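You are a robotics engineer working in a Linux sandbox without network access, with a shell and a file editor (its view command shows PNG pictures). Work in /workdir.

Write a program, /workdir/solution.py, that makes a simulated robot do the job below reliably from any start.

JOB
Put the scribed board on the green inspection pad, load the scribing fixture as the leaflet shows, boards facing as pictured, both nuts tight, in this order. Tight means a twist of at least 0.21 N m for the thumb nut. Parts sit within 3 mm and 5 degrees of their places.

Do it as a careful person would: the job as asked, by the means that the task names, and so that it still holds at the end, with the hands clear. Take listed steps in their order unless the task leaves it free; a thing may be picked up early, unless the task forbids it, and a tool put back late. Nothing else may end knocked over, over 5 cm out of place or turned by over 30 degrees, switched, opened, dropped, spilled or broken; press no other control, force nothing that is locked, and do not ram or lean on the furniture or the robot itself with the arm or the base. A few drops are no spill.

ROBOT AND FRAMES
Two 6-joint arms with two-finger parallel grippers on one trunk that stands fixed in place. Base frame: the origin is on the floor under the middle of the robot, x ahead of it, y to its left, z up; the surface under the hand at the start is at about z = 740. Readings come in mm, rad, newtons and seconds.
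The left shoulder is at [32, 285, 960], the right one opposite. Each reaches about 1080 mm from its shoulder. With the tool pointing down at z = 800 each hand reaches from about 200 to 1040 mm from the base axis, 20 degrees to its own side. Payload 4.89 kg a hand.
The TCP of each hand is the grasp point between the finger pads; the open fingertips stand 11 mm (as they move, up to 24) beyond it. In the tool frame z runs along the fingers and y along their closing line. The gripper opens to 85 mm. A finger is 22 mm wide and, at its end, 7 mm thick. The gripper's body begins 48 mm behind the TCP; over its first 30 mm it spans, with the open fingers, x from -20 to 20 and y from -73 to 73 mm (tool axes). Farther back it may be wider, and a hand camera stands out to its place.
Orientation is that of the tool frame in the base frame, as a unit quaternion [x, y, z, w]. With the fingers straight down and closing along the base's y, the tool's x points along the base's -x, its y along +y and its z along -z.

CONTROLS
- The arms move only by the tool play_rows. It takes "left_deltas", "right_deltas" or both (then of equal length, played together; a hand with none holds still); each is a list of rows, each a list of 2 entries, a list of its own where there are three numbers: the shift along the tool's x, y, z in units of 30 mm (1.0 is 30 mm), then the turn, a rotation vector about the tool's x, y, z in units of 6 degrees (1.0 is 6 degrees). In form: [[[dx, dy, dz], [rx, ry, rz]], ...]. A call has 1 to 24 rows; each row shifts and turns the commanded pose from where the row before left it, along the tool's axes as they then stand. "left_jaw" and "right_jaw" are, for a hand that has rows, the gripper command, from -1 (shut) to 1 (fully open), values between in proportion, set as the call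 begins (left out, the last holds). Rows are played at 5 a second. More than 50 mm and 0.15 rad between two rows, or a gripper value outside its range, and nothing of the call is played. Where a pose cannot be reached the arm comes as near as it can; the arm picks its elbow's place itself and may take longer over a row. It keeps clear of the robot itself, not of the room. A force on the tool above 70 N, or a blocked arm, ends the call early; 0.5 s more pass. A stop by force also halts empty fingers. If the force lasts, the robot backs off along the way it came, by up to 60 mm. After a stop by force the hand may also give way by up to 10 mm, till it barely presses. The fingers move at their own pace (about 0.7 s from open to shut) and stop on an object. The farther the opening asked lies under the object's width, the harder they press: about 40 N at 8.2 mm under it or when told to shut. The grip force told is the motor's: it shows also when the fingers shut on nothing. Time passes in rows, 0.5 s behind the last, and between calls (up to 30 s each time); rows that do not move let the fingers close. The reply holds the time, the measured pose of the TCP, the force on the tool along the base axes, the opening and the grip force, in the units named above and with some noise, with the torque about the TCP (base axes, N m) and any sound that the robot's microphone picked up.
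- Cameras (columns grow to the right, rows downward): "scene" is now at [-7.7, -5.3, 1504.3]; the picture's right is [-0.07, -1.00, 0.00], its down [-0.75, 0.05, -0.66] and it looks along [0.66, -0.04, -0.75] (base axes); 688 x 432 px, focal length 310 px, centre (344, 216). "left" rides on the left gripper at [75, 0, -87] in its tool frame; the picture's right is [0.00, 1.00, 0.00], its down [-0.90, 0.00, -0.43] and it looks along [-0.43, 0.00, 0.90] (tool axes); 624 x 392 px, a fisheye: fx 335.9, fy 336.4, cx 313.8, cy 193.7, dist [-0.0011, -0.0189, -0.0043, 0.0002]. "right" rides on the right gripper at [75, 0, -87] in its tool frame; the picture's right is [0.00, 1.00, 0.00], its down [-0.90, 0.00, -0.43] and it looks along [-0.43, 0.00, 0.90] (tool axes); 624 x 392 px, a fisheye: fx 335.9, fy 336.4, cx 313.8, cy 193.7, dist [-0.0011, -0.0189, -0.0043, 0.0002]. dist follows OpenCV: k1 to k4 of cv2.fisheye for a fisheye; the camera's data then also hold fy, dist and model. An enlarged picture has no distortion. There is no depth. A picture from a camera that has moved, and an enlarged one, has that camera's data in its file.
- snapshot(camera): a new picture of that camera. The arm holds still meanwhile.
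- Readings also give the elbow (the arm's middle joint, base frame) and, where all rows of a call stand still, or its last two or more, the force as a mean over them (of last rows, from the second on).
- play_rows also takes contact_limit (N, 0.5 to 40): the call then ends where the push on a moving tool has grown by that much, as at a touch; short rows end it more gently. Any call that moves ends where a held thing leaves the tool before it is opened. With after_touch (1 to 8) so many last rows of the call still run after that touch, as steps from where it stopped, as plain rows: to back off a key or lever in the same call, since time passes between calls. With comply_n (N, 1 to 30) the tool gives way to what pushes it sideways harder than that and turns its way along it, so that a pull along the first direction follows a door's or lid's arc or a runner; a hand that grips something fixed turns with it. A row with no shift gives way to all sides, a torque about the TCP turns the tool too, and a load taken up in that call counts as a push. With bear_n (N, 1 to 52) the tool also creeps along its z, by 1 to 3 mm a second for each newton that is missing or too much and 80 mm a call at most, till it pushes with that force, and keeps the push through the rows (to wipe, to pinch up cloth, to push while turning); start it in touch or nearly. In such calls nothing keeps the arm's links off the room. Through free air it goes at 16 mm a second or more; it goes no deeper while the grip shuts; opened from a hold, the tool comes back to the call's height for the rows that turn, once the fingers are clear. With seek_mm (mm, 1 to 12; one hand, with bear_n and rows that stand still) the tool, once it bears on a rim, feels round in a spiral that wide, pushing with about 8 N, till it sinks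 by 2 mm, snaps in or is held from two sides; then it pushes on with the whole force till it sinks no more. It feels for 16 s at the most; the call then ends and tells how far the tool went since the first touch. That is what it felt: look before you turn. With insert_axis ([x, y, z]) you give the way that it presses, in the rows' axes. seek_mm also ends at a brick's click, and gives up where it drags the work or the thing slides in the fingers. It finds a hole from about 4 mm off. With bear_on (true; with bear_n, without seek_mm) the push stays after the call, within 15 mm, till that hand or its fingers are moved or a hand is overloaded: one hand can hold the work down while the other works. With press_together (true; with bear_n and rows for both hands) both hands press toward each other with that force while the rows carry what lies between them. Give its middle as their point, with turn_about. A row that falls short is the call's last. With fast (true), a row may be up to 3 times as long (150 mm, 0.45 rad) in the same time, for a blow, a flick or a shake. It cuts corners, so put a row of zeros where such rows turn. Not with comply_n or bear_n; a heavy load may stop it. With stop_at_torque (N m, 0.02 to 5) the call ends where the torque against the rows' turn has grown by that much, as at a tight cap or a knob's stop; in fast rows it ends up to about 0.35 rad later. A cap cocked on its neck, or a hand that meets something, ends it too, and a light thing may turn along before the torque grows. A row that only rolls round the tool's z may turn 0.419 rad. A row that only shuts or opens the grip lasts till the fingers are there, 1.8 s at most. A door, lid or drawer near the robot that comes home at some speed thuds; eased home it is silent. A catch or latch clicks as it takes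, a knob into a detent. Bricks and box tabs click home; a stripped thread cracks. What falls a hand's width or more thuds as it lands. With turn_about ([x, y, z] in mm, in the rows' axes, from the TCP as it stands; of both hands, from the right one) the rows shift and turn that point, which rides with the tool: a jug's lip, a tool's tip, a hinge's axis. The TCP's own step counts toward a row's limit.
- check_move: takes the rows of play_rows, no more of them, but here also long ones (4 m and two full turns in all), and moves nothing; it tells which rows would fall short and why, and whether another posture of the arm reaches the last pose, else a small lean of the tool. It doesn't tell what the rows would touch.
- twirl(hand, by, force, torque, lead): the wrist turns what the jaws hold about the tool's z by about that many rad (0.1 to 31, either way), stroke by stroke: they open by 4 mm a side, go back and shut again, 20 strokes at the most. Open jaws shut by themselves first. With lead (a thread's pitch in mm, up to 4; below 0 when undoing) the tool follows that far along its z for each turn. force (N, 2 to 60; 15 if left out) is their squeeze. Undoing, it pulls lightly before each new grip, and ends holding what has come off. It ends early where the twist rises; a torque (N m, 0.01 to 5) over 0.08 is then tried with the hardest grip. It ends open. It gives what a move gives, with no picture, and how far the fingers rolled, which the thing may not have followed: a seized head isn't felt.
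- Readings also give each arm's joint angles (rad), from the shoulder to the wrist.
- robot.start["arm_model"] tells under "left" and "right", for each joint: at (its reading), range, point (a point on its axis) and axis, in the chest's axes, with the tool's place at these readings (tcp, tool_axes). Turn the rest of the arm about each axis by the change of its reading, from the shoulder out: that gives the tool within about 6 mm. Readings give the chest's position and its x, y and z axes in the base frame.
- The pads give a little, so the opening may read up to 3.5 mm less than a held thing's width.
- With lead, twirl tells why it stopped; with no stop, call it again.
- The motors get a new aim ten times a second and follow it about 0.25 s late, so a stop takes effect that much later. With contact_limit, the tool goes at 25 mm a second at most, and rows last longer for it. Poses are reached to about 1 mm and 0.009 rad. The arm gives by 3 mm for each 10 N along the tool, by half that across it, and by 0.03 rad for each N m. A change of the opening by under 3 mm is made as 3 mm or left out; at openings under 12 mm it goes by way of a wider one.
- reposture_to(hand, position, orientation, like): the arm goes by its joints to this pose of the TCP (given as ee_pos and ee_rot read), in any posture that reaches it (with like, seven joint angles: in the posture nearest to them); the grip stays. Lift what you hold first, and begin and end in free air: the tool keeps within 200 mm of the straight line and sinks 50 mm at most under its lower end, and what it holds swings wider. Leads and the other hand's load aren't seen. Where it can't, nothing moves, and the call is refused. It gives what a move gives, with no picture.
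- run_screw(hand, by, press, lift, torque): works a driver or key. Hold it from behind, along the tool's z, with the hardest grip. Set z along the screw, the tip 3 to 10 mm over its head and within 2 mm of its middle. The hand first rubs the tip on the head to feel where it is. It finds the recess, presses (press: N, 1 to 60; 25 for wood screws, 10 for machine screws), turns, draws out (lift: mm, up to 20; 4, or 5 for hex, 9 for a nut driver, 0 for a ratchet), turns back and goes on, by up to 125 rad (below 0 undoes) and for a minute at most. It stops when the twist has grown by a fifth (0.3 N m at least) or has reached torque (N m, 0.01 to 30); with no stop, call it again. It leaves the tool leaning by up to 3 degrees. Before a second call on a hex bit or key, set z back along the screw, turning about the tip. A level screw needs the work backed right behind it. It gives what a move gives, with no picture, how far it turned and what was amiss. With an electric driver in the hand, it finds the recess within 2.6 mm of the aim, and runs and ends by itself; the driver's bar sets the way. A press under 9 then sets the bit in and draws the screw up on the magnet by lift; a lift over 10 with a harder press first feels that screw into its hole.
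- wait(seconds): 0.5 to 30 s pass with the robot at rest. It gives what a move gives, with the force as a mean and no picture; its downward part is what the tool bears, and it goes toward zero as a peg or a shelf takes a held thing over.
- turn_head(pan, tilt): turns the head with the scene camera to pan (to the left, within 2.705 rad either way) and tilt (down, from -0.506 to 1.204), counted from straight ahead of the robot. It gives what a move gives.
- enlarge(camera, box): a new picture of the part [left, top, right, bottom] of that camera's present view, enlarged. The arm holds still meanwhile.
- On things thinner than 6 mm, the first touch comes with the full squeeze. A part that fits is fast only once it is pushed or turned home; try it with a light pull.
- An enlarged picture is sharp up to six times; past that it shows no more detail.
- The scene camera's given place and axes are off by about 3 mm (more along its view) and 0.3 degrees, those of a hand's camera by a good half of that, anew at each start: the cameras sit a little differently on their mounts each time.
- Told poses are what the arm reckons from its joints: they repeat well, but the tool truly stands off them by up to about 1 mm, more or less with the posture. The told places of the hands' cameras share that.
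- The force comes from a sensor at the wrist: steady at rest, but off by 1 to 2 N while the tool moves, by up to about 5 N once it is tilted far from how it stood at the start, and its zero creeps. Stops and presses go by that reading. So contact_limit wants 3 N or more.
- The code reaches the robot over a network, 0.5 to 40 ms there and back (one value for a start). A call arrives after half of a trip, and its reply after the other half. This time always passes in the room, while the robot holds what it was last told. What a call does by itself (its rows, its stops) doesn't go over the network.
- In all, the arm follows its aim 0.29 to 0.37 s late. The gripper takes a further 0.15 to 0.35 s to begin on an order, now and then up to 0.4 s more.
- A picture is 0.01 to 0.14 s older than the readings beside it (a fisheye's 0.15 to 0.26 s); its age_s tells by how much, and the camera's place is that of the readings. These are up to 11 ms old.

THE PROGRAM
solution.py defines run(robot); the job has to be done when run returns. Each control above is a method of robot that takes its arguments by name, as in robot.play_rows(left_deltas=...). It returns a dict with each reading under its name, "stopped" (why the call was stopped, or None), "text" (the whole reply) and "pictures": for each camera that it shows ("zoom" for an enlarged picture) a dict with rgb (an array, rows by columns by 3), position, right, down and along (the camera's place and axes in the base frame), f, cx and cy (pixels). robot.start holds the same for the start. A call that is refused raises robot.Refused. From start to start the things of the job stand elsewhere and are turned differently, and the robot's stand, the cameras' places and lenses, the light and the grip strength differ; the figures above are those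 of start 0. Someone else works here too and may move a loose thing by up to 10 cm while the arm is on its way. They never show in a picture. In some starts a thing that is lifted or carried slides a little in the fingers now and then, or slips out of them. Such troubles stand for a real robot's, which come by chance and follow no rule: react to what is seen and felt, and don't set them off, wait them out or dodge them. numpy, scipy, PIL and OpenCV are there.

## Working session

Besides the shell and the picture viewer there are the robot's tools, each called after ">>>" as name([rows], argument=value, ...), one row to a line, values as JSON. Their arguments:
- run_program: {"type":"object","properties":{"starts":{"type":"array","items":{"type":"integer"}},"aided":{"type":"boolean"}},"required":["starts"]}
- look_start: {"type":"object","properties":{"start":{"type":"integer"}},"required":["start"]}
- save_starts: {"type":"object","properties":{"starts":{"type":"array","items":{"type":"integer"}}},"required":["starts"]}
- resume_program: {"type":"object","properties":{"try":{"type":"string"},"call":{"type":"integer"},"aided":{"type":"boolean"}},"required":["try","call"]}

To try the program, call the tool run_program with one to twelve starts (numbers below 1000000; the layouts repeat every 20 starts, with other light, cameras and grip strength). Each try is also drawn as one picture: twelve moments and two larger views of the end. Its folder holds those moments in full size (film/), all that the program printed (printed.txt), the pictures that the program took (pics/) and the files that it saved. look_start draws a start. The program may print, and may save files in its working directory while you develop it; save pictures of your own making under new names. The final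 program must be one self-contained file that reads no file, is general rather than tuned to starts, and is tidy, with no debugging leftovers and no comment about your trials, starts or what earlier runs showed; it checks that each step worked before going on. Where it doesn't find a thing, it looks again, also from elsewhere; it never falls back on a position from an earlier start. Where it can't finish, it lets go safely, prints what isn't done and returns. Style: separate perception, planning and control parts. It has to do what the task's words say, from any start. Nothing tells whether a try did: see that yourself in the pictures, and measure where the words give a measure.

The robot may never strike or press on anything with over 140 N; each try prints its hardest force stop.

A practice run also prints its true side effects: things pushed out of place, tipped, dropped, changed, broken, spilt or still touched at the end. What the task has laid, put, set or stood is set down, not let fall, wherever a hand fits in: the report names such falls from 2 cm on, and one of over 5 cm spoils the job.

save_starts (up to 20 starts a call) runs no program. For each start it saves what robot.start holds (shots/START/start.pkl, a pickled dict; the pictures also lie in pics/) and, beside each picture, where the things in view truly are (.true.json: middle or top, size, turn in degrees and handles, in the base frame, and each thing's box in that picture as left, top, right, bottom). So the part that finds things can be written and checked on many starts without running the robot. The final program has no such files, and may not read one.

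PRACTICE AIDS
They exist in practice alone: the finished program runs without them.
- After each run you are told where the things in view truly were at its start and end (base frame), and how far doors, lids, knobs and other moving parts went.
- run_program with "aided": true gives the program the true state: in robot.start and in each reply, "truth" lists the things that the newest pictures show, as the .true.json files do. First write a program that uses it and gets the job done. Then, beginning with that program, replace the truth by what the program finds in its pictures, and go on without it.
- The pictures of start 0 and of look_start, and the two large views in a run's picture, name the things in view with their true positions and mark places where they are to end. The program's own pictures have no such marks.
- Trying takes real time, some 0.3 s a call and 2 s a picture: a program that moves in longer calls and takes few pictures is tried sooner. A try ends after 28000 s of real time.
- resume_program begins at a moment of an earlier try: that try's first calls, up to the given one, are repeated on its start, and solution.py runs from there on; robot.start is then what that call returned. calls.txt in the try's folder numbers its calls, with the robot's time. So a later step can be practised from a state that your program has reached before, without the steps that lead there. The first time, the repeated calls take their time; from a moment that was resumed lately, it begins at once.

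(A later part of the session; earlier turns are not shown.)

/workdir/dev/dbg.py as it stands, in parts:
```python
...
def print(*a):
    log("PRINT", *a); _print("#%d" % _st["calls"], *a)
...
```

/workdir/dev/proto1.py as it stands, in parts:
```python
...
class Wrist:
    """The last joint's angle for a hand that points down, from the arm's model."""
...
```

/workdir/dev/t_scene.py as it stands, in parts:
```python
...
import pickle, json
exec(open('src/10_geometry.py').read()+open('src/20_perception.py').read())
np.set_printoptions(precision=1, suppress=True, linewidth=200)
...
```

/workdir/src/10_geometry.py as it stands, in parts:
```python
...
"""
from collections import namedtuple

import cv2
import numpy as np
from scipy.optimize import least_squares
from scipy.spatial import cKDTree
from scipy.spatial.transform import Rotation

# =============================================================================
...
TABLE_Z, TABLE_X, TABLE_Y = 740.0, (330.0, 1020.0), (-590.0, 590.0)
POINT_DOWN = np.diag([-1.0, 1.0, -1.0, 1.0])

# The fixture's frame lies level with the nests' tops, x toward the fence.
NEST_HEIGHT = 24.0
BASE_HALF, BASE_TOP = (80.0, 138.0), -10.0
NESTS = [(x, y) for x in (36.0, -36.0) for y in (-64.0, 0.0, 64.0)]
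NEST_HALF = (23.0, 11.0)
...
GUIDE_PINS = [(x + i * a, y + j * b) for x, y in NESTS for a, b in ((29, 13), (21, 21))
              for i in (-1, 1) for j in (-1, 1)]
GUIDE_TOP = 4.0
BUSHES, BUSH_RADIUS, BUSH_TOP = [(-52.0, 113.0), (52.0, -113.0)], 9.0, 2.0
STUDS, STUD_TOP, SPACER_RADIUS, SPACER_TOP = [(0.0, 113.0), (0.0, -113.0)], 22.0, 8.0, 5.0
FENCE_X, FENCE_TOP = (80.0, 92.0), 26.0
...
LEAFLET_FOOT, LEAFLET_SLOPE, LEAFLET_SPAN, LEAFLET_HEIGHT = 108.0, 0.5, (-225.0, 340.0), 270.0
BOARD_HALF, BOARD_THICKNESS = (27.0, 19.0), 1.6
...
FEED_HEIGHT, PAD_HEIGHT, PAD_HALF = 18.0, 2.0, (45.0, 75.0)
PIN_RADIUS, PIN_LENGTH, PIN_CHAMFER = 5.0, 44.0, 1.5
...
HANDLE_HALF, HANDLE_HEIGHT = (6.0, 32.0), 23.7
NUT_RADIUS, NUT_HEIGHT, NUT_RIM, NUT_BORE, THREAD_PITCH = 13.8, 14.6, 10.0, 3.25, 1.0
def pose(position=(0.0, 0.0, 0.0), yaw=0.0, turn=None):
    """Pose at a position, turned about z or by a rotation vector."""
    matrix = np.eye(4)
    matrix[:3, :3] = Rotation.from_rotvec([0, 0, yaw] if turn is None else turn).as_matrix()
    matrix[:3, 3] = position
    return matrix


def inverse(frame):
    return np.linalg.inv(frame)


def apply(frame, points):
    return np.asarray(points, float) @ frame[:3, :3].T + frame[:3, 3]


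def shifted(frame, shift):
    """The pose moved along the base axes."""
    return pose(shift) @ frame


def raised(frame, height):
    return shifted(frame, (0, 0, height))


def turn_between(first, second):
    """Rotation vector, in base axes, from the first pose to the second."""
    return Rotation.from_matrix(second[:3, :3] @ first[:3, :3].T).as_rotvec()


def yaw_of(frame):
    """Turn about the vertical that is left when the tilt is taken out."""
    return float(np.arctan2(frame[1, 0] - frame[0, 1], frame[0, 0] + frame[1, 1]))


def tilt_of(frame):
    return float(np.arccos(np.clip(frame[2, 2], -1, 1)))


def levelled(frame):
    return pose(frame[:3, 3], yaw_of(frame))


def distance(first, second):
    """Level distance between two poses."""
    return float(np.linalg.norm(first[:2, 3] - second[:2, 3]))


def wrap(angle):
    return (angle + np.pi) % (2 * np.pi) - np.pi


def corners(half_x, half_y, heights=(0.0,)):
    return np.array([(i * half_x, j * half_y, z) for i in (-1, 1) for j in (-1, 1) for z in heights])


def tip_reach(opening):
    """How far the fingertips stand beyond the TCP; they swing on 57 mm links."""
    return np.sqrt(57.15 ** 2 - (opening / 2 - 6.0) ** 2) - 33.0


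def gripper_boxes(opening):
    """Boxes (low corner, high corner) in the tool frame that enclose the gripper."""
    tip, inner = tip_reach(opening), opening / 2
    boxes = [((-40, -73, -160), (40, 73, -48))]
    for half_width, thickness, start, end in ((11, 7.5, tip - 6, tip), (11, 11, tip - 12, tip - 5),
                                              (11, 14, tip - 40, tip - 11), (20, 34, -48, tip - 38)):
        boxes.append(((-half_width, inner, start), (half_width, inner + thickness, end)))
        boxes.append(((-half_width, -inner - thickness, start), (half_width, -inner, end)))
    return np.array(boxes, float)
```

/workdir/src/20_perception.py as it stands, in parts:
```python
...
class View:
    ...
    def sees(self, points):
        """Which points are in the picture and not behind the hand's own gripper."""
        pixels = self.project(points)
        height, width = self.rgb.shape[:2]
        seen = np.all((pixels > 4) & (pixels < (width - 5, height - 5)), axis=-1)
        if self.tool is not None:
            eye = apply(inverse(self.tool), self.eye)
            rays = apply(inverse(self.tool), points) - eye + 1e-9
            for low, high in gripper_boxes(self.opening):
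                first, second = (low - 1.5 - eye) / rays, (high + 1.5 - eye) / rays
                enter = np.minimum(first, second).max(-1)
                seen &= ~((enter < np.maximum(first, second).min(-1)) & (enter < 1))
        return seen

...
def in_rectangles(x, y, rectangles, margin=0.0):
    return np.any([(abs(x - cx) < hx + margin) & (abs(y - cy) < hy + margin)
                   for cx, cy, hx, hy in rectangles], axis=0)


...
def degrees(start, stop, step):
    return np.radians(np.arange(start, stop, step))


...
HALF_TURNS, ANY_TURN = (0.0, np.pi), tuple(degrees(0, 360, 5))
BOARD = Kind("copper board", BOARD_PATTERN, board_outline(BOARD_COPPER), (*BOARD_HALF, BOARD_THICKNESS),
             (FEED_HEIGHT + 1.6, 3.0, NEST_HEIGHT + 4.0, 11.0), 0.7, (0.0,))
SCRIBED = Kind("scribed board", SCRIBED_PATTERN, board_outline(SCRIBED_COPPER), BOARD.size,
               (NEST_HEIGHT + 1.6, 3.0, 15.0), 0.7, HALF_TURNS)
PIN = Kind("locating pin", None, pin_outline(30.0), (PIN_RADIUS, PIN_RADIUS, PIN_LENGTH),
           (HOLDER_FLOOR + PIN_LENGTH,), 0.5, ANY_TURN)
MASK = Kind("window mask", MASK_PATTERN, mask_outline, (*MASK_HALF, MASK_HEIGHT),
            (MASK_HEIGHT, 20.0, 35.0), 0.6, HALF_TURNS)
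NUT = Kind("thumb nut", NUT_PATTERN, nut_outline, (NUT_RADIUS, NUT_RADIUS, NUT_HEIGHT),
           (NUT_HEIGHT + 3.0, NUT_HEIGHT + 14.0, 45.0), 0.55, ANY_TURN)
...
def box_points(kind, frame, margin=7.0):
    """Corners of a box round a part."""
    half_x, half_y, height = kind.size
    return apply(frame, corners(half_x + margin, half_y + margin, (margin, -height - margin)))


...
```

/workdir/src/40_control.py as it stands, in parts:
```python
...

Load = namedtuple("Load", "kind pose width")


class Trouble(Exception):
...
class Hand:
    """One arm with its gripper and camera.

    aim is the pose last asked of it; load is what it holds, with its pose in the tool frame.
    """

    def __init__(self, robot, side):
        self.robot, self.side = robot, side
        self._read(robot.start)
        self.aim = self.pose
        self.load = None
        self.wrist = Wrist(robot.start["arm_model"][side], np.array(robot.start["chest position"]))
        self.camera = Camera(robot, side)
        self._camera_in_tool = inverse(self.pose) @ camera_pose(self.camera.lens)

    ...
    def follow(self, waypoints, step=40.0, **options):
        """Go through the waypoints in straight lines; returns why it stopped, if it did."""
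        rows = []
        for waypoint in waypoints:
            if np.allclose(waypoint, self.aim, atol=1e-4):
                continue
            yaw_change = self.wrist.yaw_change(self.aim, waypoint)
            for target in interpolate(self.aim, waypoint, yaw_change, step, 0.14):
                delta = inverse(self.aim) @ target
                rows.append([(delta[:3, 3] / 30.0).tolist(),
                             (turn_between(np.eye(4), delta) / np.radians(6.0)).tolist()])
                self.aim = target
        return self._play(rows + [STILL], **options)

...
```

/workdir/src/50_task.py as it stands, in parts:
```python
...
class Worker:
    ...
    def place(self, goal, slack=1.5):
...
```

View /workdir/out/feed.jpg

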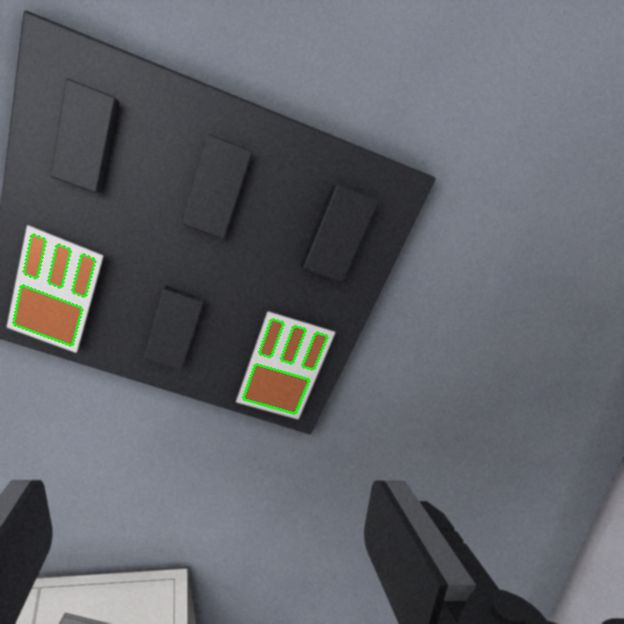

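```bash
cd /workdir && mkdir -p old && cp -r src old/src_v2 && cp dev/dbg.py old/dbg_v2.py && python3 -c "import numpy,cv2,scipy;print(numpy.__version__,cv2.__version__,scipy.__version__)"
python3 - <<'E'
import re
p='src/10_geometry.py'; s=open(p).read()
s=s.replace('''from collections import namedtuple

import cv2
import numpy as np
from scipy.optimize import least_squares
from scipy.spatial import cKDTree
''','''from collections import namedtuple
from functools import lru_cache
from itertools import product

import cv2
import numpy as np
from scipy.optimize import least_squares
''')
s=s.replace('''POINT_DOWN = np.diag([-1.0, 1.0, -1.0, 1.0])
''','''
# In the tool frame: the gripper's body and the hand's camera, as low and high corners.
BODY_BOXES = [((-20, -73, -78), (20, 73, -48)), ((-42, -73, -160), (42, 73, -78))]
CAMERA_BOX = ((20, -30, -130), (100, 30, -70))
FINGER_HALF_WIDTH = 11.0
POINT_DOWN = np.diag([-1.0, 1.0, -1.0, 1.0])
''')
i=s.index('def gripper_boxes')
s=s[:i]+'''def finger_boxes(opening):
    """Boxes in the tool frame that enclose the fingers, from their tips back."""
    tip, inner = tip_reach(opening), opening / 2
    boxes = []
    for half_width, thickness, start, end in ((11, 7.5, tip - 6, tip), (11, 11, tip - 12, tip - 5),
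                                              (11, 14, tip - 40, tip - 11), (20, 34, -48, tip - 38)):
        boxes.append(((-half_width, inner, start), (half_width, inner + thickness, end)))
        boxes.append(((-half_width, -inner - thickness, start), (half_width, -inner, end)))
    return boxes


'''
open(p,'w').write(s)
p='src/20_perception.py'; s=open(p).read()
s=s.replace("for low, high in gripper_boxes(self.opening):","for low, high in np.array(BODY_BOXES + finger_boxes(self.opening)):")
open(p,'w').write(s)
E
cat > src/30_planning.py <<'E'
# =============================================================================
# Planning: routes, grasps and free places
# =============================================================================

TRAVEL_Z = TABLE_Z + 110.0
LOOK_Z = TABLE_Z + 170.0
PARKING = {"left": (470.0, 400.0, TABLE_Z + 300.0), "right": (470.0, -430.0, TABLE_Z + 300.0)}

# The last, slow stretch on a part's way down to its place.
LEAD_IN = {BOARD.name: 7.0, SCRIBED.name: 10.0, PIN.name: 16.0, MASK.name: 32.0, NUT.name: 11.5}


def hand_pose(position, yaw=0.0):
    return pose(position, yaw) @ POINT_DOWN


def hand_yaw(tool):
    return yaw_of(tool @ POINT_DOWN)


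def lean_of(tool):
    return tilt_of(tool @ POINT_DOWN)


class Arm:
    """What the arm's model tells about a pose of the tool: wrist, last joint and reach."""

    def __init__(self, model, chest):
        points, side = np.add(model["point"], chest), np.array(model["axis"][1])
        tool = pose(np.add(model["tcp"], chest))
        tool[:3, :3] = np.transpose(model["tool_axes"])
        last_link = apply(inverse(tool), points[-2])
        self.base, self.back, self.link = points[0], last_link[2], np.hypot(*last_link[:2])
        self.offset = (points[-2] - self.base) @ side
        self.reach = sum(np.linalg.norm(np.cross(points[j] - points[i], side)) for i, j in ((1, 3), (3, 4)))
        self.sense = np.sign(model["axis"][-1][2])
        self.limit = min(np.abs(model["range"][-1]))
        self.zero = model["at"][-1] - self.sense * self._roll(tool)

    def _heading(self, tool):
        x, y, _ = apply(tool, (0, 0, self.back)) - self.base
        return np.arctan2(y, x) - np.arcsin(np.clip(self.offset / np.hypot(x, y), -1, 1))

    def _roll(self, tool):
        x, y, _ = pose(yaw=self._heading(tool))[:3, 1] @ tool[:3, :3]
        return np.arctan2(-x, y)

    def last_joint(self, tool):
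        return wrap(self.zero + self.sense * self._roll(tool))

    def wrist_points(self, tool):
        """Middles of the wrist's outer and inner housing."""
        outer = apply(tool, (0, 0, self.back))
        ahead = np.cross(tool[:3, 2], pose(yaw=self._heading(tool))[:3, 1])
        return np.array([outer, outer - self.link * ahead / np.linalg.norm(ahead)])

    def spare_reach(self, tool):
        return np.hypot(self.reach, self.offset) - np.linalg.norm(self.wrist_points(tool)[1] - self.base)

    def yaw_change(self, start, end):
        """The turn from one pose to another that does not cross the last joint's stop."""
        return (self.sense * (self.last_joint(end) - self.last_joint(start)) +
                self._heading(end) - self._heading(start))


# ---- What is in the way

def slab_points(half, top, centre=(0.0, 0.0), spacing=0.7):
    x, y = np.meshgrid(*(np.linspace(-h, h, int(2 * h / spacing) + 2) for h in half))
    return np.column_stack([x.ravel() + centre[0], y.ravel() + centre[1], np.full(x.size, top)])


def disc_points(radius, top, centre=(0.0, 0.0), spacing=0.7):
    points = slab_points((radius, radius), top, centre, spacing)
    return points[np.linalg.norm(points[:, :2] - centre, axis=1) <= radius + spacing / 2]


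@lru_cache
def fixture_points():
    """Points on the fixture's upper surfaces, in its own frame."""
    fence = (FENCE_X[1] - FENCE_X[0]) / 2, BASE_HALF[1]
    return np.vstack([slab_points(BASE_HALF, BASE_TOP), slab_points(fence, FENCE_TOP, (np.mean(FENCE_X), 0))] +
                     [slab_points((11, 9), -NEST_HEIGHT + 8, (0, y)) for y in (-147, 147)] +
                     [slab_points(NEST_HALF, 0.0, nest) for nest in NESTS] +
                     [disc_points(1.75, GUIDE_TOP, pin) for pin in GUIDE_PINS] +
                     [disc_points(BUSH_RADIUS, BUSH_TOP, bush) for bush in BUSHES] +
                     [disc_points(SPACER_RADIUS, SPACER_TOP, stud) for stud in STUDS] +
                     [disc_points(3.0, STUD_TOP, stud) for stud in STUDS])


def stand_points(board):
    """Points on the pedestal that a board lay on, and on the feed plate round it."""
    return apply(board, np.vstack([slab_points(NEST_HALF, -BOARD_THICKNESS),
                                   slab_points((40, 36), BASE_TOP - BOARD_THICKNESS)]))


def part_points(kind, frame, spacing=0.7):
    """Points that fill a part."""
    half_x, half_y, height = kind.size
    if kind in (NUT, PIN):
        depths = np.linspace(0, -height, int(height / spacing) + 2)
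        return apply(frame, np.vstack([disc_points(half_x, z, spacing=min(spacing, 2.0)) for z in depths]))
    faces = [slab_points((half_x, half_y), z, spacing=spacing) for z in (0.0, -height)]
    return apply(frame, np.vstack(faces + [slab_points(HANDLE_HALF, HANDLE_HEIGHT, spacing=spacing)] * (kind is MASK)))


def box_surfaces(boxes, spacing):
    surfaces = []
    for low, high in boxes:
        ticks = [np.linspace(a, b, int(np.ceil((b - a) / spacing)) + 1) for a, b in zip(low, high)]
        grid = np.stack(np.meshgrid(*ticks), -1).reshape(-1, 3)
        surfaces.append(grid[np.any((grid == low) | (grid == high), axis=1)])
    return np.vstack(surfaces)


@lru_cache
def finger_points(*openings):
    return box_surfaces([box for opening in openings for box in finger_boxes(opening)], 3.7)


@lru_cache
def body_points():
    return box_surfaces(BODY_BOXES + [CAMERA_BOX], 12.0)


class Relief:
    """Heights of what stands on the table, on a grid of 1 mm."""

    def __init__(self, points):
        self._maps = {0: np.full((int(np.ptp(TABLE_X)), int(np.ptp(TABLE_Y))), TABLE_Z, np.float32)}
        np.maximum.at(self._maps[0], self._cells(points), points[:, 2].astype(np.float32))

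    @staticmethod
    def _cells(points):
        return tuple(np.clip(np.round(points[:, axis] - low), 0, high - low - 1).astype(int)
                     for axis, (low, high) in enumerate((TABLE_X, TABLE_Y)))

    def gap(self, points, margin):
        """How far the points stay above all that lies within a margin of them."""
        if margin not in self._maps:
            shape = cv2.MORPH_ELLIPSE if margin < 10 else cv2.MORPH_RECT
            self._maps[margin] = cv2.dilate(self._maps[0], cv2.getStructuringElement(shape, (2 * margin + 1,) * 2))
        return float((points[:, 2] - self._maps[margin][self._cells(points)]).min())

    def room(self, points):
        """Level distance from each point to the nearest thing on the table."""
        return cv2.distanceTransform(np.uint8(self._maps[0] <= TABLE_Z), cv2.DIST_L2, 3)[self._cells(points)]


def leaflet_clearance(tool, fixture, load=0.0):
    """Distance from the hand, its camera and a load of that radius to the leaflet's zone."""
    centres = [(0, 0, 15), (0, 55, -50), (0, -55, -50), (75, 0, -85), (0, 0, -140), (0, 0, -240)]
    x, y, z = (apply(inverse(fixture) @ tool, centres) + (0, 0, NEST_HEIGHT)).T
    gaps = np.max([LEAFLET_FOOT + LEAFLET_SLOPE * z - x, LEAFLET_SPAN[0] - y, y - LEAFLET_SPAN[1],
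                   z - LEAFLET_HEIGHT], axis=0)
    return (gaps - (max(35.0, load), 25, 25, 32, 60, 65)).min()


def ease(tool, arm, fixture):
    """How well a pose suits the arm: within reach, off the joint's stop and the leaflet, camera in front."""
    return (200 * min(arm.limit - abs(arm.last_joint(tool)) - 0.12, 0) + 2 * min(arm.spare_reach(tool) - 20, 0) +
            0.3 * min(leaflet_clearance(tool, fixture) - 20, 0) - 0.5 * abs(hand_yaw(tool)) - 2 * lean_of(tool))


def overlap(tool, openings, relief, arm):
    """How far the hand would have to stay higher to be clear of all on the table."""
    return -min(0.0, relief.gap(apply(tool, finger_points(*openings)), 1),
                relief.gap(apply(tool, body_points()), 8) - 4, relief.gap(arm.wrist_points(tool), 50) - 65)


# ---- Routes

def interpolate(start, end, arm, step, turn_step):
    """Poses after start up to end, on a straight line."""
    yaw_change = arm.yaw_change(start, end)
    lean = turn_between(start, pose(yaw=-yaw_change) @ end)
    shift = end[:3, 3] - start[:3, 3]
    count = int(np.ceil(max(np.linalg.norm(shift) / step,
                            (abs(yaw_change) + np.linalg.norm(lean)) / turn_step, 1)))
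    poses = []
    for share in np.arange(1, count + 1) / count:
        between = pose(yaw=share * yaw_change) @ pose(turn=share * lean) @ start
        between[:3, 3] = start[:3, 3] + share * shift
        poses.append(between)
    return poses


def route(start, end, arm, fixture, radius=0.0, height=TRAVEL_Z):
    """Waypoints up, across and down; the crossing is drawn back from the leaflet as needed."""
    height = max(height, min(start[2, 3], end[2, 3]))
    up, over = (raised(p, max(0.0, height - p[2, 3])) for p in (start, end))
    if fixture is not None and (distance(start, end) > 25 or abs(arm.yaw_change(start, end)) > 0.1):
        farthest = min(max(up[0, 3], over[0, 3]), TABLE_X[1] - radius - 30)
        for lane in np.arange(farthest, TABLE_X[0], -15.0):
            back, ahead = (shifted(p, (min(0.0, lane - p[0, 3]), 0, 0)) for p in (up, over))
            crossing = [back] + interpolate(back, ahead, arm, 25.0, 0.25)
            if min(leaflet_clearance(p, fixture, radius) for p in crossing) >= 5:
                return [up, back, ahead, over, end]
    return [up, over, end]


def carrying_route(start, end, load, relief, arm, fixture):
    """A route on which hand and load pass just clear of what lies below."""
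    points = np.vstack([finger_points(load.width)[::4], body_points()[::3], part_points(load.kind, load.pose, 6.0)])
    height, radius = 0.0, np.hypot(*load.kind.size[:2])
    for _ in range(3):
        crossing = route(start, end, arm, fixture, radius, height)[:-1]
        for first, second in zip(crossing, crossing[1:]):
            for tool in [first] + interpolate(first, second, arm, 12.0, 0.1):
                swept = apply(tool, points)
                gap = min(relief.gap(swept, 14), swept[:, 2].min() - TABLE_Z - FEED_HEIGHT)
                height = max(height, tool[2, 3] - gap + 7)
    return route(start, end, arm, fixture, radius, height)


def look_pose(place, fixture, height=LOOK_Z):
    """A pose from which the hand's camera sees a place and what lies round it."""
    tool = hand_pose((min(place[0] - 10, TABLE_X[1] - 130), place[1], height))
    while leaflet_clearance(tool, fixture) < 15:
        tool = shifted(tool, (-10, 0, 0))
    return tool


def search_places(arm, near):
    """Places from which a hand's looks cover its side of the table, the nearest first."""
    places = [np.array([x, y * np.sign(arm.base[1]), TABLE_Z])
              for x in np.arange(TABLE_X[0] + 100, TABLE_X[1], 160.0) for y in np.arange(-120, TABLE_Y[1], 160.0)]
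    return sorted(places, key=lambda place: np.linalg.norm(place - near))


# ---- Grasps

# A pair of faces to grip: a point between them and the turn of the closing line, in the part's frame.
Pinch = namedtuple("Pinch", "point yaw width merit")
# A way to hold a part: the tool's pose in the part's frame.
Hold = namedtuple("Hold", "pose width merit")
# touch: the fingertips are to go on till they meet what the part lies on.
Grasp = namedtuple("Grasp", "pose width opening touch")
# What a hand holds: the part's pose in the tool frame.
Load = namedtuple("Load", "kind pose width")

# Quarter turns from upright in which a part can be put down, with their merit.
RESTS = {PIN.name: {0: 0, 2: 0, 1: -12, -1: -12}, NUT.name: {0: 0, 1: -12, -1: -12, 2: -24}}


def pinches(kind):
    if kind is MASK:
        return [Pinch((0, 0, HANDLE_HEIGHT), yaw + np.pi / 2, 2 * HANDLE_HALF[0], 0.0) for yaw in HALF_TURNS]
    if kind is PIN:
        return [Pinch((0, 0, -z), yaw, 2 * PIN_RADIUS, -0.2 * abs(z - 20)) for yaw in ANY_TURN for z in (12, 20, 28)]
    if kind is NUT:
        return [Pinch((0, 0, -NUT_RIM / 2), yaw, 2 * NUT_RADIUS, 0.0) for yaw in ANY_TURN]
    return ([Pinch((x, 0, 0), yaw, 2 * BOARD_HALF[1], -0.2 * abs(x))
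             for yaw in HALF_TURNS for x in range(-20, 21, 5)] +
            [Pinch((0, y, 0), yaw + np.pi / 2, 2 * BOARD_HALF[0], -2 - 0.2 * abs(y))
             for yaw in HALF_TURNS for y in range(-12, 13, 4)])


def approaches(kind):
    """Leans about the closing line, with how far the fingertips go past the pinch, and their merit.

    A board on a bare top can be held only by the pads' corners, with the hand leaning.
    """
    if kind is MASK:
        return [(0.0, HANDLE_HEIGHT - 3, 0.0)]
    if kind in (PIN, NUT):
        straight = [(0.0, 0.0, 10.0)] if kind is PIN else [(0.0, depth, 10 + 0.5 * depth) for depth in (5, 2, -1)]
        return straight + [(lean, depth, 0.5 * depth) for lean in degrees(30, 331, 15)
                           for depth in ((4.2, 2.5) if kind is PIN else (8.0, 4.0))]
    return ([(0.0, depth, 8 + 0.5 * depth) for depth in ((6.0, 4.0) if kind is SCRIBED else (8.5, 6.0, 4.0))] +
            [(lean, depth, 0.5 * depth) for lean in np.radians([-45, -25, 25, 45]) for depth in (5.0, 1.4)])


def holds(kind, part):
    """The ways to hold a part that lies so, with the hand coming from above."""
    ways = approaches(kind)
    leans = {lean: pose(turn=(0, lean, 0)) @ POINT_DOWN for lean, _, _ in ways}
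    for pinch in pinches(kind):
        frame = pose(pinch.point, pinch.yaw)
        for lean, depth, merit in ways:
            turned = frame @ leans[lean]
            down = -part[2, :3] @ turned[:3, :3]
            if down[2] < 0.48 or abs(down[1]) > 0.75:
                continue
            corner = np.array([FINGER_HALF_WIDTH * np.sign(down[0]) * bool(lean), 0, tip_reach(pinch.width)])
            way = down * (1, 0, 1) / np.hypot(down[0], down[2]) if lean else np.array([0, 0, 1.0])
            yield Hold(turned @ pose(depth * way - corner), pinch.width, pinch.merit + merit)


def rests(load):
    """Poses of the tool, with their merit, at which its load rests on a level top at the origin."""
    closing_along_y = pose(yaw=np.arctan2(*load.pose[1, :2]))
    for quarters, merit in RESTS.get(load.kind.name, {0: 0}).items():
        part = pose(turn=(0, quarters * np.pi / 2, 0))
        box = box_points(load.kind, part, 0.0)
        tool = shifted(part, -np.append(box.mean(0)[:2], box[:, 2].min())) @ closing_along_y @ inverse(load.pose)
        if tool[2, 2] < -0.48 and apply(tool, body_points())[:, 2].min() > 6:
            yield tool, merit


def plan_placing(load, goal, arm, fixture):
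    """Of the tool's poses that have the load at its goal, the one that suits the arm best."""
    return max((goal @ pose(yaw=yaw) @ inverse(load.pose) for yaw in load.kind.twins),
               key=lambda tool: ease(tool, arm, fixture))


def can_place(load, tool, relief, arm):
    """Whether the hand can bring its load in at this pose, and let it go."""
    if load.kind in (BOARD, SCRIBED):
        return lean_of(tool) < 1.0 and (load.kind is SCRIBED or
                                        overlap(tool, (load.width, load.width + 6), relief, arm) < 0.5)
    return lean_of(tool) < 0.12


def plan_grasp(kind, part, goal, relief, arm, fixture, failed):
    """The best grasp, by its hold, its room, and how it suits the arm here and at the goal."""
    best, best_merit = None, -np.inf
    for hold in sorted(holds(kind, part), key=lambda hold: -hold.merit):
        tool, load = part @ hold.pose, Load(kind, inverse(hold.pose), hold.width)
        merit = hold.merit - 10 * sum(np.linalg.norm(turn_between(tool, other)) < 0.3 and distance(tool, other) < 8
                                      for other in failed)
        if merit > best_merit:
            merit += ease(tool, arm, fixture)
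        if merit > best_merit:
            merit += max((worth for _, worth in rests(load)), default=-100)
        if merit > best_merit and kind is BOARD:
            there = goal @ hold.pose
            merit += 2 * ease(there, arm, fixture) - 15 * (not can_place(load, there, relief, arm))
        for play in (12.0, 6.0):
            if merit <= best_merit:
                break
            openings = hold.width, hold.width + play
            fingers = apply(tool, finger_points(*openings))
            total = (merit - 8 * overlap(tool, openings, relief, arm) - 0.15 * (12 - play) -
                     sum(cost for margin, cost in ((2, 4), (4, 2), (7, 1)) if relief.gap(fingers, margin) < -0.5))
            if total > best_merit:
                touch = kind in (BOARD, SCRIBED) and relief.gap(fingers, 1) < 1.0
                best, best_merit = Grasp(tool, *openings, touch), total
    return best


def plan_setting_down(load, tool, relief, arm, fixture):
    """The tool's pose with its load put down on a bare stretch of the table nearby, upright if it can be."""
    spots = np.array([(x, y * np.sign(arm.base[1]), TABLE_Z) for y in np.arange(-60, TABLE_Y[1] - 130, 20)
                      for x in np.arange(TABLE_X[0] + 130, fixture[0, 3] + 20, 20)])
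    room = relief.room(spots) - np.hypot(*load.kind.size[:2])
    spot = spots[np.argmax(np.minimum(room, 60) - 0.05 * np.linalg.norm(spots - tool[:3, 3], axis=1))]
    options = [(pose(spot, yaw) @ rest, merit) for rest, merit in rests(load) for yaw in degrees(0, 360, 15)]
    return max(options or [(hand_pose(spot + (0, 0, tip_reach(load.width))), 0)],
               key=lambda option: option[1] + ease(option[0], arm, fixture) -
               overlap(raised(option[0], 10), (load.width + 11,), relief, arm))[0]


# ---- Judging what is seen

def resting(kind, frame, relief):
    """A measured pose without the small errors that would leave the part askew or afloat."""
    if tilt_of(frame) < 0.07:
        frame = levelled(frame)
    gap = relief.gap(part_points(kind, frame, 2.0), 0)
    return raised(frame, -gap) if abs(gap) < 4 else frame


def is_seated(kind, part, goal):
    twist = min(abs(wrap(yaw_of(part) - yaw_of(goal) - yaw)) for yaw in kind.twins)
    return (distance(part, goal) < (2.8 if kind is SCRIBED else 2.2) and abs(part[2, 3] - goal[2, 3]) < 2.0 and
            tilt_of(part) < 0.06 and twist < 0.06)


def in_the_way(nut, fixture, pad):
    """Whether a loose nut lies where boards, mask or the scribed board have to go."""
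    return bool(in_rectangles(*apply(inverse(fixture), nut[:3, 3])[:2], [(0, 0, *BASE_HALF)], NUT_RADIUS + 3) or
                distance(nut, pad) < 60)


E
python3 - <<'E'
p='src/40_control.py'; s=open(p).read()
s=s.replace('''
Load = namedtuple("Load", "kind pose width")
''','')
s=s.replace("load is what it holds, with its pose in the tool frame.","load is what it holds.")
s=s.replace('self.wrist = Wrist(','self.arm = Arm(')
s=s.replace('''            yaw_change = self.wrist.yaw_change(self.aim, waypoint)
            for target in interpolate(self.aim, waypoint, yaw_change, step, 0.14):''','''            for target in interpolate(self.aim, waypoint, self.arm, step, 0.14):''')
open(p,'w').write(s)
E
```

```text
2.3.5 4.12.0 1.16.1
```

```bash
cd /workdir && grep -h -i "twirl\|twist\|rolled" runs/00[789]*/printed.txt runs/010*/printed.txt runs/012_start3/log.txt 2>/dev/null | cut -c1-330 | awk '!s[substr($0,8,90)]++' | head -30
```

```text
#318 477s twirl ['time_s: 477.1', 'right_ee_pos: [664.6, 92.7, 807.8]', 'right_ee_rot: [0.867, 0.498, 0.001, 0.003]', 'right_wrist_force: [0.4, -0.6, 0.0]', 'right_mean force: [0.26, -0.57, -0.04]', 'right_torque: [0.06, 0.1, 0.03]', 'right_opening: 41.9', 'right_grasp_force: 0.0', 'right_joint angles: [0.536, 0.894, 0.0, 1.143,
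#319 540s twirl ['time_s: 540.2', 'right_ee_pos: [664.9, 92.6, 806.3]', 'right_ee_rot: [0.865, 0.501, -0.005, -0.005]', 'right_wrist_force: [-0.2, -0.2, -0.1]', 'right_mean force: [-0.17, -0.61, -0.1]', 'right_torque: [0.03, 0.0, 0.03]', 'right_opening: 40.6', 'right_grasp_force: 0.1', 'right_joint angles: [0.531, 0.899, 0.0, 1.
#320 610s STOP the twist at the wrist rose to the torque asked for
#320 610s twirl ['time_s: 610.1', 'right_ee_pos: [665.0, 92.8, 804.4]', 'right_ee_rot: [-0.086, 0.996, 0.001, -0.007]', 'right_wrist_force: [-0.2, -0.6, -0.3]', 'right_mean force: [-0.2, -0.76, -0.23]', 'right_torque: [0.07, 0.01, 0.03]', 'right_opening: 40.3', 'right_grasp_force: 0.0', 'right_joint angles: [0.531, 0.902, 0.0, 1
#348 707s twirl ['time_s: 707.4', 'right_ee_pos: [665.3, -132.9, 808.9]', 'right_ee_rot: [0.94, 0.34, -0.001, -0.001]', 'right_wrist_force: [0.2, -0.9, -0.4]', 'right_mean force: [0.04, -0.89, -0.44]', 'right_torque: [0.11, 0.05, 0.03]', 'right_opening: 40.6', 'right_grasp_force: 0.0', 'right_joint angles: [0.241, 0.642, 0.0, 1.
#349 770s twirl ['time_s: 769.5', 'right_ee_pos: [665.1, -132.8, 808.7]', 'right_ee_rot: [0.94, 0.341, 0.007, 0.0]', 'right_wrist_force: [0.2, -0.7, -0.2]', 'right_mean force: [0.49, -0.54, -0.3]', 'right_torque: [0.07, 0.07, 0.02]', 'right_opening: 40.6', 'right_grasp_force: 0.1', 'right_joint angles: [0.241, 0.637, 0.0, 1.634,
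#350 839s STOP the twist at the wrist rose to the torque asked for
#350 839s twirl ['time_s: 838.7', 'right_ee_pos: [664.5, -133.3, 807.6]', 'right_ee_rot: [-0.053, 0.999, 0.004, 0.005]', 'right_wrist_force: [0.1, -1.0, -0.4]', 'right_mean force: [0.16, -1.11, -0.38]', 'right_torque: [0.11, 0.05, 0.03]', 'right_opening: 40.6', 'right_grasp_force: 0.0', 'right_joint angles: [0.239, 0.637, 0.0, 1
twirl 0.05 609.5 [665.2, 93.3, 802.9] yaw -121.8 [0.1, 0.06, 0.03] 40.6 ['fingers rolled: 15.708', 'strokes: 6']
twirl 0.10 633.1 [665.2, 93.3, 803.3] yaw 75.0 [0.02, 0.0, 0.04] 40.6 ['fingers rolled: 0.506', 'strokes: 2', 'stopped: the twist at the wrist rose to the torque asked for']
twirl 0.20 645.8 [665.2, 93.3, 803.4] yaw 64.0 [0.1, 0.02, 0.03] 41.9 ['fingers rolled: 0.017', 'strokes: 2', 'stopped: the twist at the wrist rose to the torque asked for']
twirl 0.30 658.0 [665.2, 93.1, 803.4] yaw 58.3 [0.09, 0.06, 0.04] 40.6 ['fingers rolled: 0.0', 'strokes: 2', 'stopped: the twist at the wrist rose to the torque asked for']
twirl 0.30 670.4 [665.3, 93.3, 803.4] yaw 54.7 [0.06, 0.03, 0.02] 40.6 ['fingers rolled: 0.0', 'strokes: 2', 'stopped: the twist at the wrist rose to the torque asked for']
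twirl 0.40 683.2 [665.5, 93.3, 803.4] yaw 49.7 [0.02, 0.06, 0.04] 40.6 ['fingers rolled: 0.0', 'strokes: 2', 'stopped: the twist at the wrist rose to the torque asked for']
twirl 0.50 727.0 [665.5, 93.4, 803.1] yaw 43.9 [0.11, 0.04, 0.02] 40.0 ['fingers rolled: 3.002', 'strokes: 6', 'stopped: the twist at the wrist rose to the torque asked for']
twirl 0.70 748.6 [665.8, 93.0, 802.8] yaw -3.1 [0.05, 0.14, 0.01] 40.6 ['fingers rolled: 3.997', 'strokes: 3']
twirl 1.00 769.5 [664.7, 93.2, 802.4] yaw -51.1 [0.04, 0.07, 0.02] 41.6 ['fingers rolled: 3.997', 'strokes: 3']
#376 544s twirl {'by': 9, 'force': 15, 'torque': 0.3, 'lead': 1.0} None [765.00 92.80 808.30|1.4 1.8 24.7] ['fingers rolled: 9.006', 'strokes: 5']
#380 601s twirl {'by': 15, 'force': 15, 'torque': 0.3, 'lead': 1.0} None [764.70 92.50 803.40|-0.6 -0.5 -114.2] ['fingers rolled: 14.992', 'strokes: 6']
#385 667s twirl {'by': 15, 'force': 15, 'torque': 0.3, 'lead': 1.0} None [765.00 92.90 801.80|-0.5 0.5 -73.3] ['fingers rolled: 14.992', 'strokes: 6']
#389 717s twirl {'by': 15, 'force': 15, 'torque': 0.3, 'lead': 1.0} the twist at the wrist rose to the torque asked for [765.00 93.30 798.10|-0.5 0.3 0.1] ['fingers rolled: 8.919', 'strokes: 5']
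#418 792s twirl {'by': 9, 'force': 15, 'torque': 0.3, 'lead': 1.0} None [765.60 -132.30 809.20|-0.3 1.8 24.5] ['fingers rolled: 9.006', 'strokes: 5']
#422 848s twirl {'by': 15, 'force': 15, 'torque': 0.3, 'lead': 1.0} None [764.90 -132.70 804.20|0.5 -0.1 -115.3] ['fingers rolled: 14.992', 'strokes: 6']
#428 915s twirl {'by': 15, 'force': 15, 'torque': 0.3, 'lead': 1.0} None [764.90 -133.00 802.50|0.3 -0.8 -75.0] ['fingers rolled: 14.992', 'strokes: 6']
#432 965s twirl {'by': 15, 'force': 15, 'torque': 0.3, 'lead': 1.0} the twist at the wrist rose to the torque asked for [764.20 -132.50 800.50|0.4 -0.2 -22.7] ['fingers rolled: 7.749', 'strokes: 5']
```

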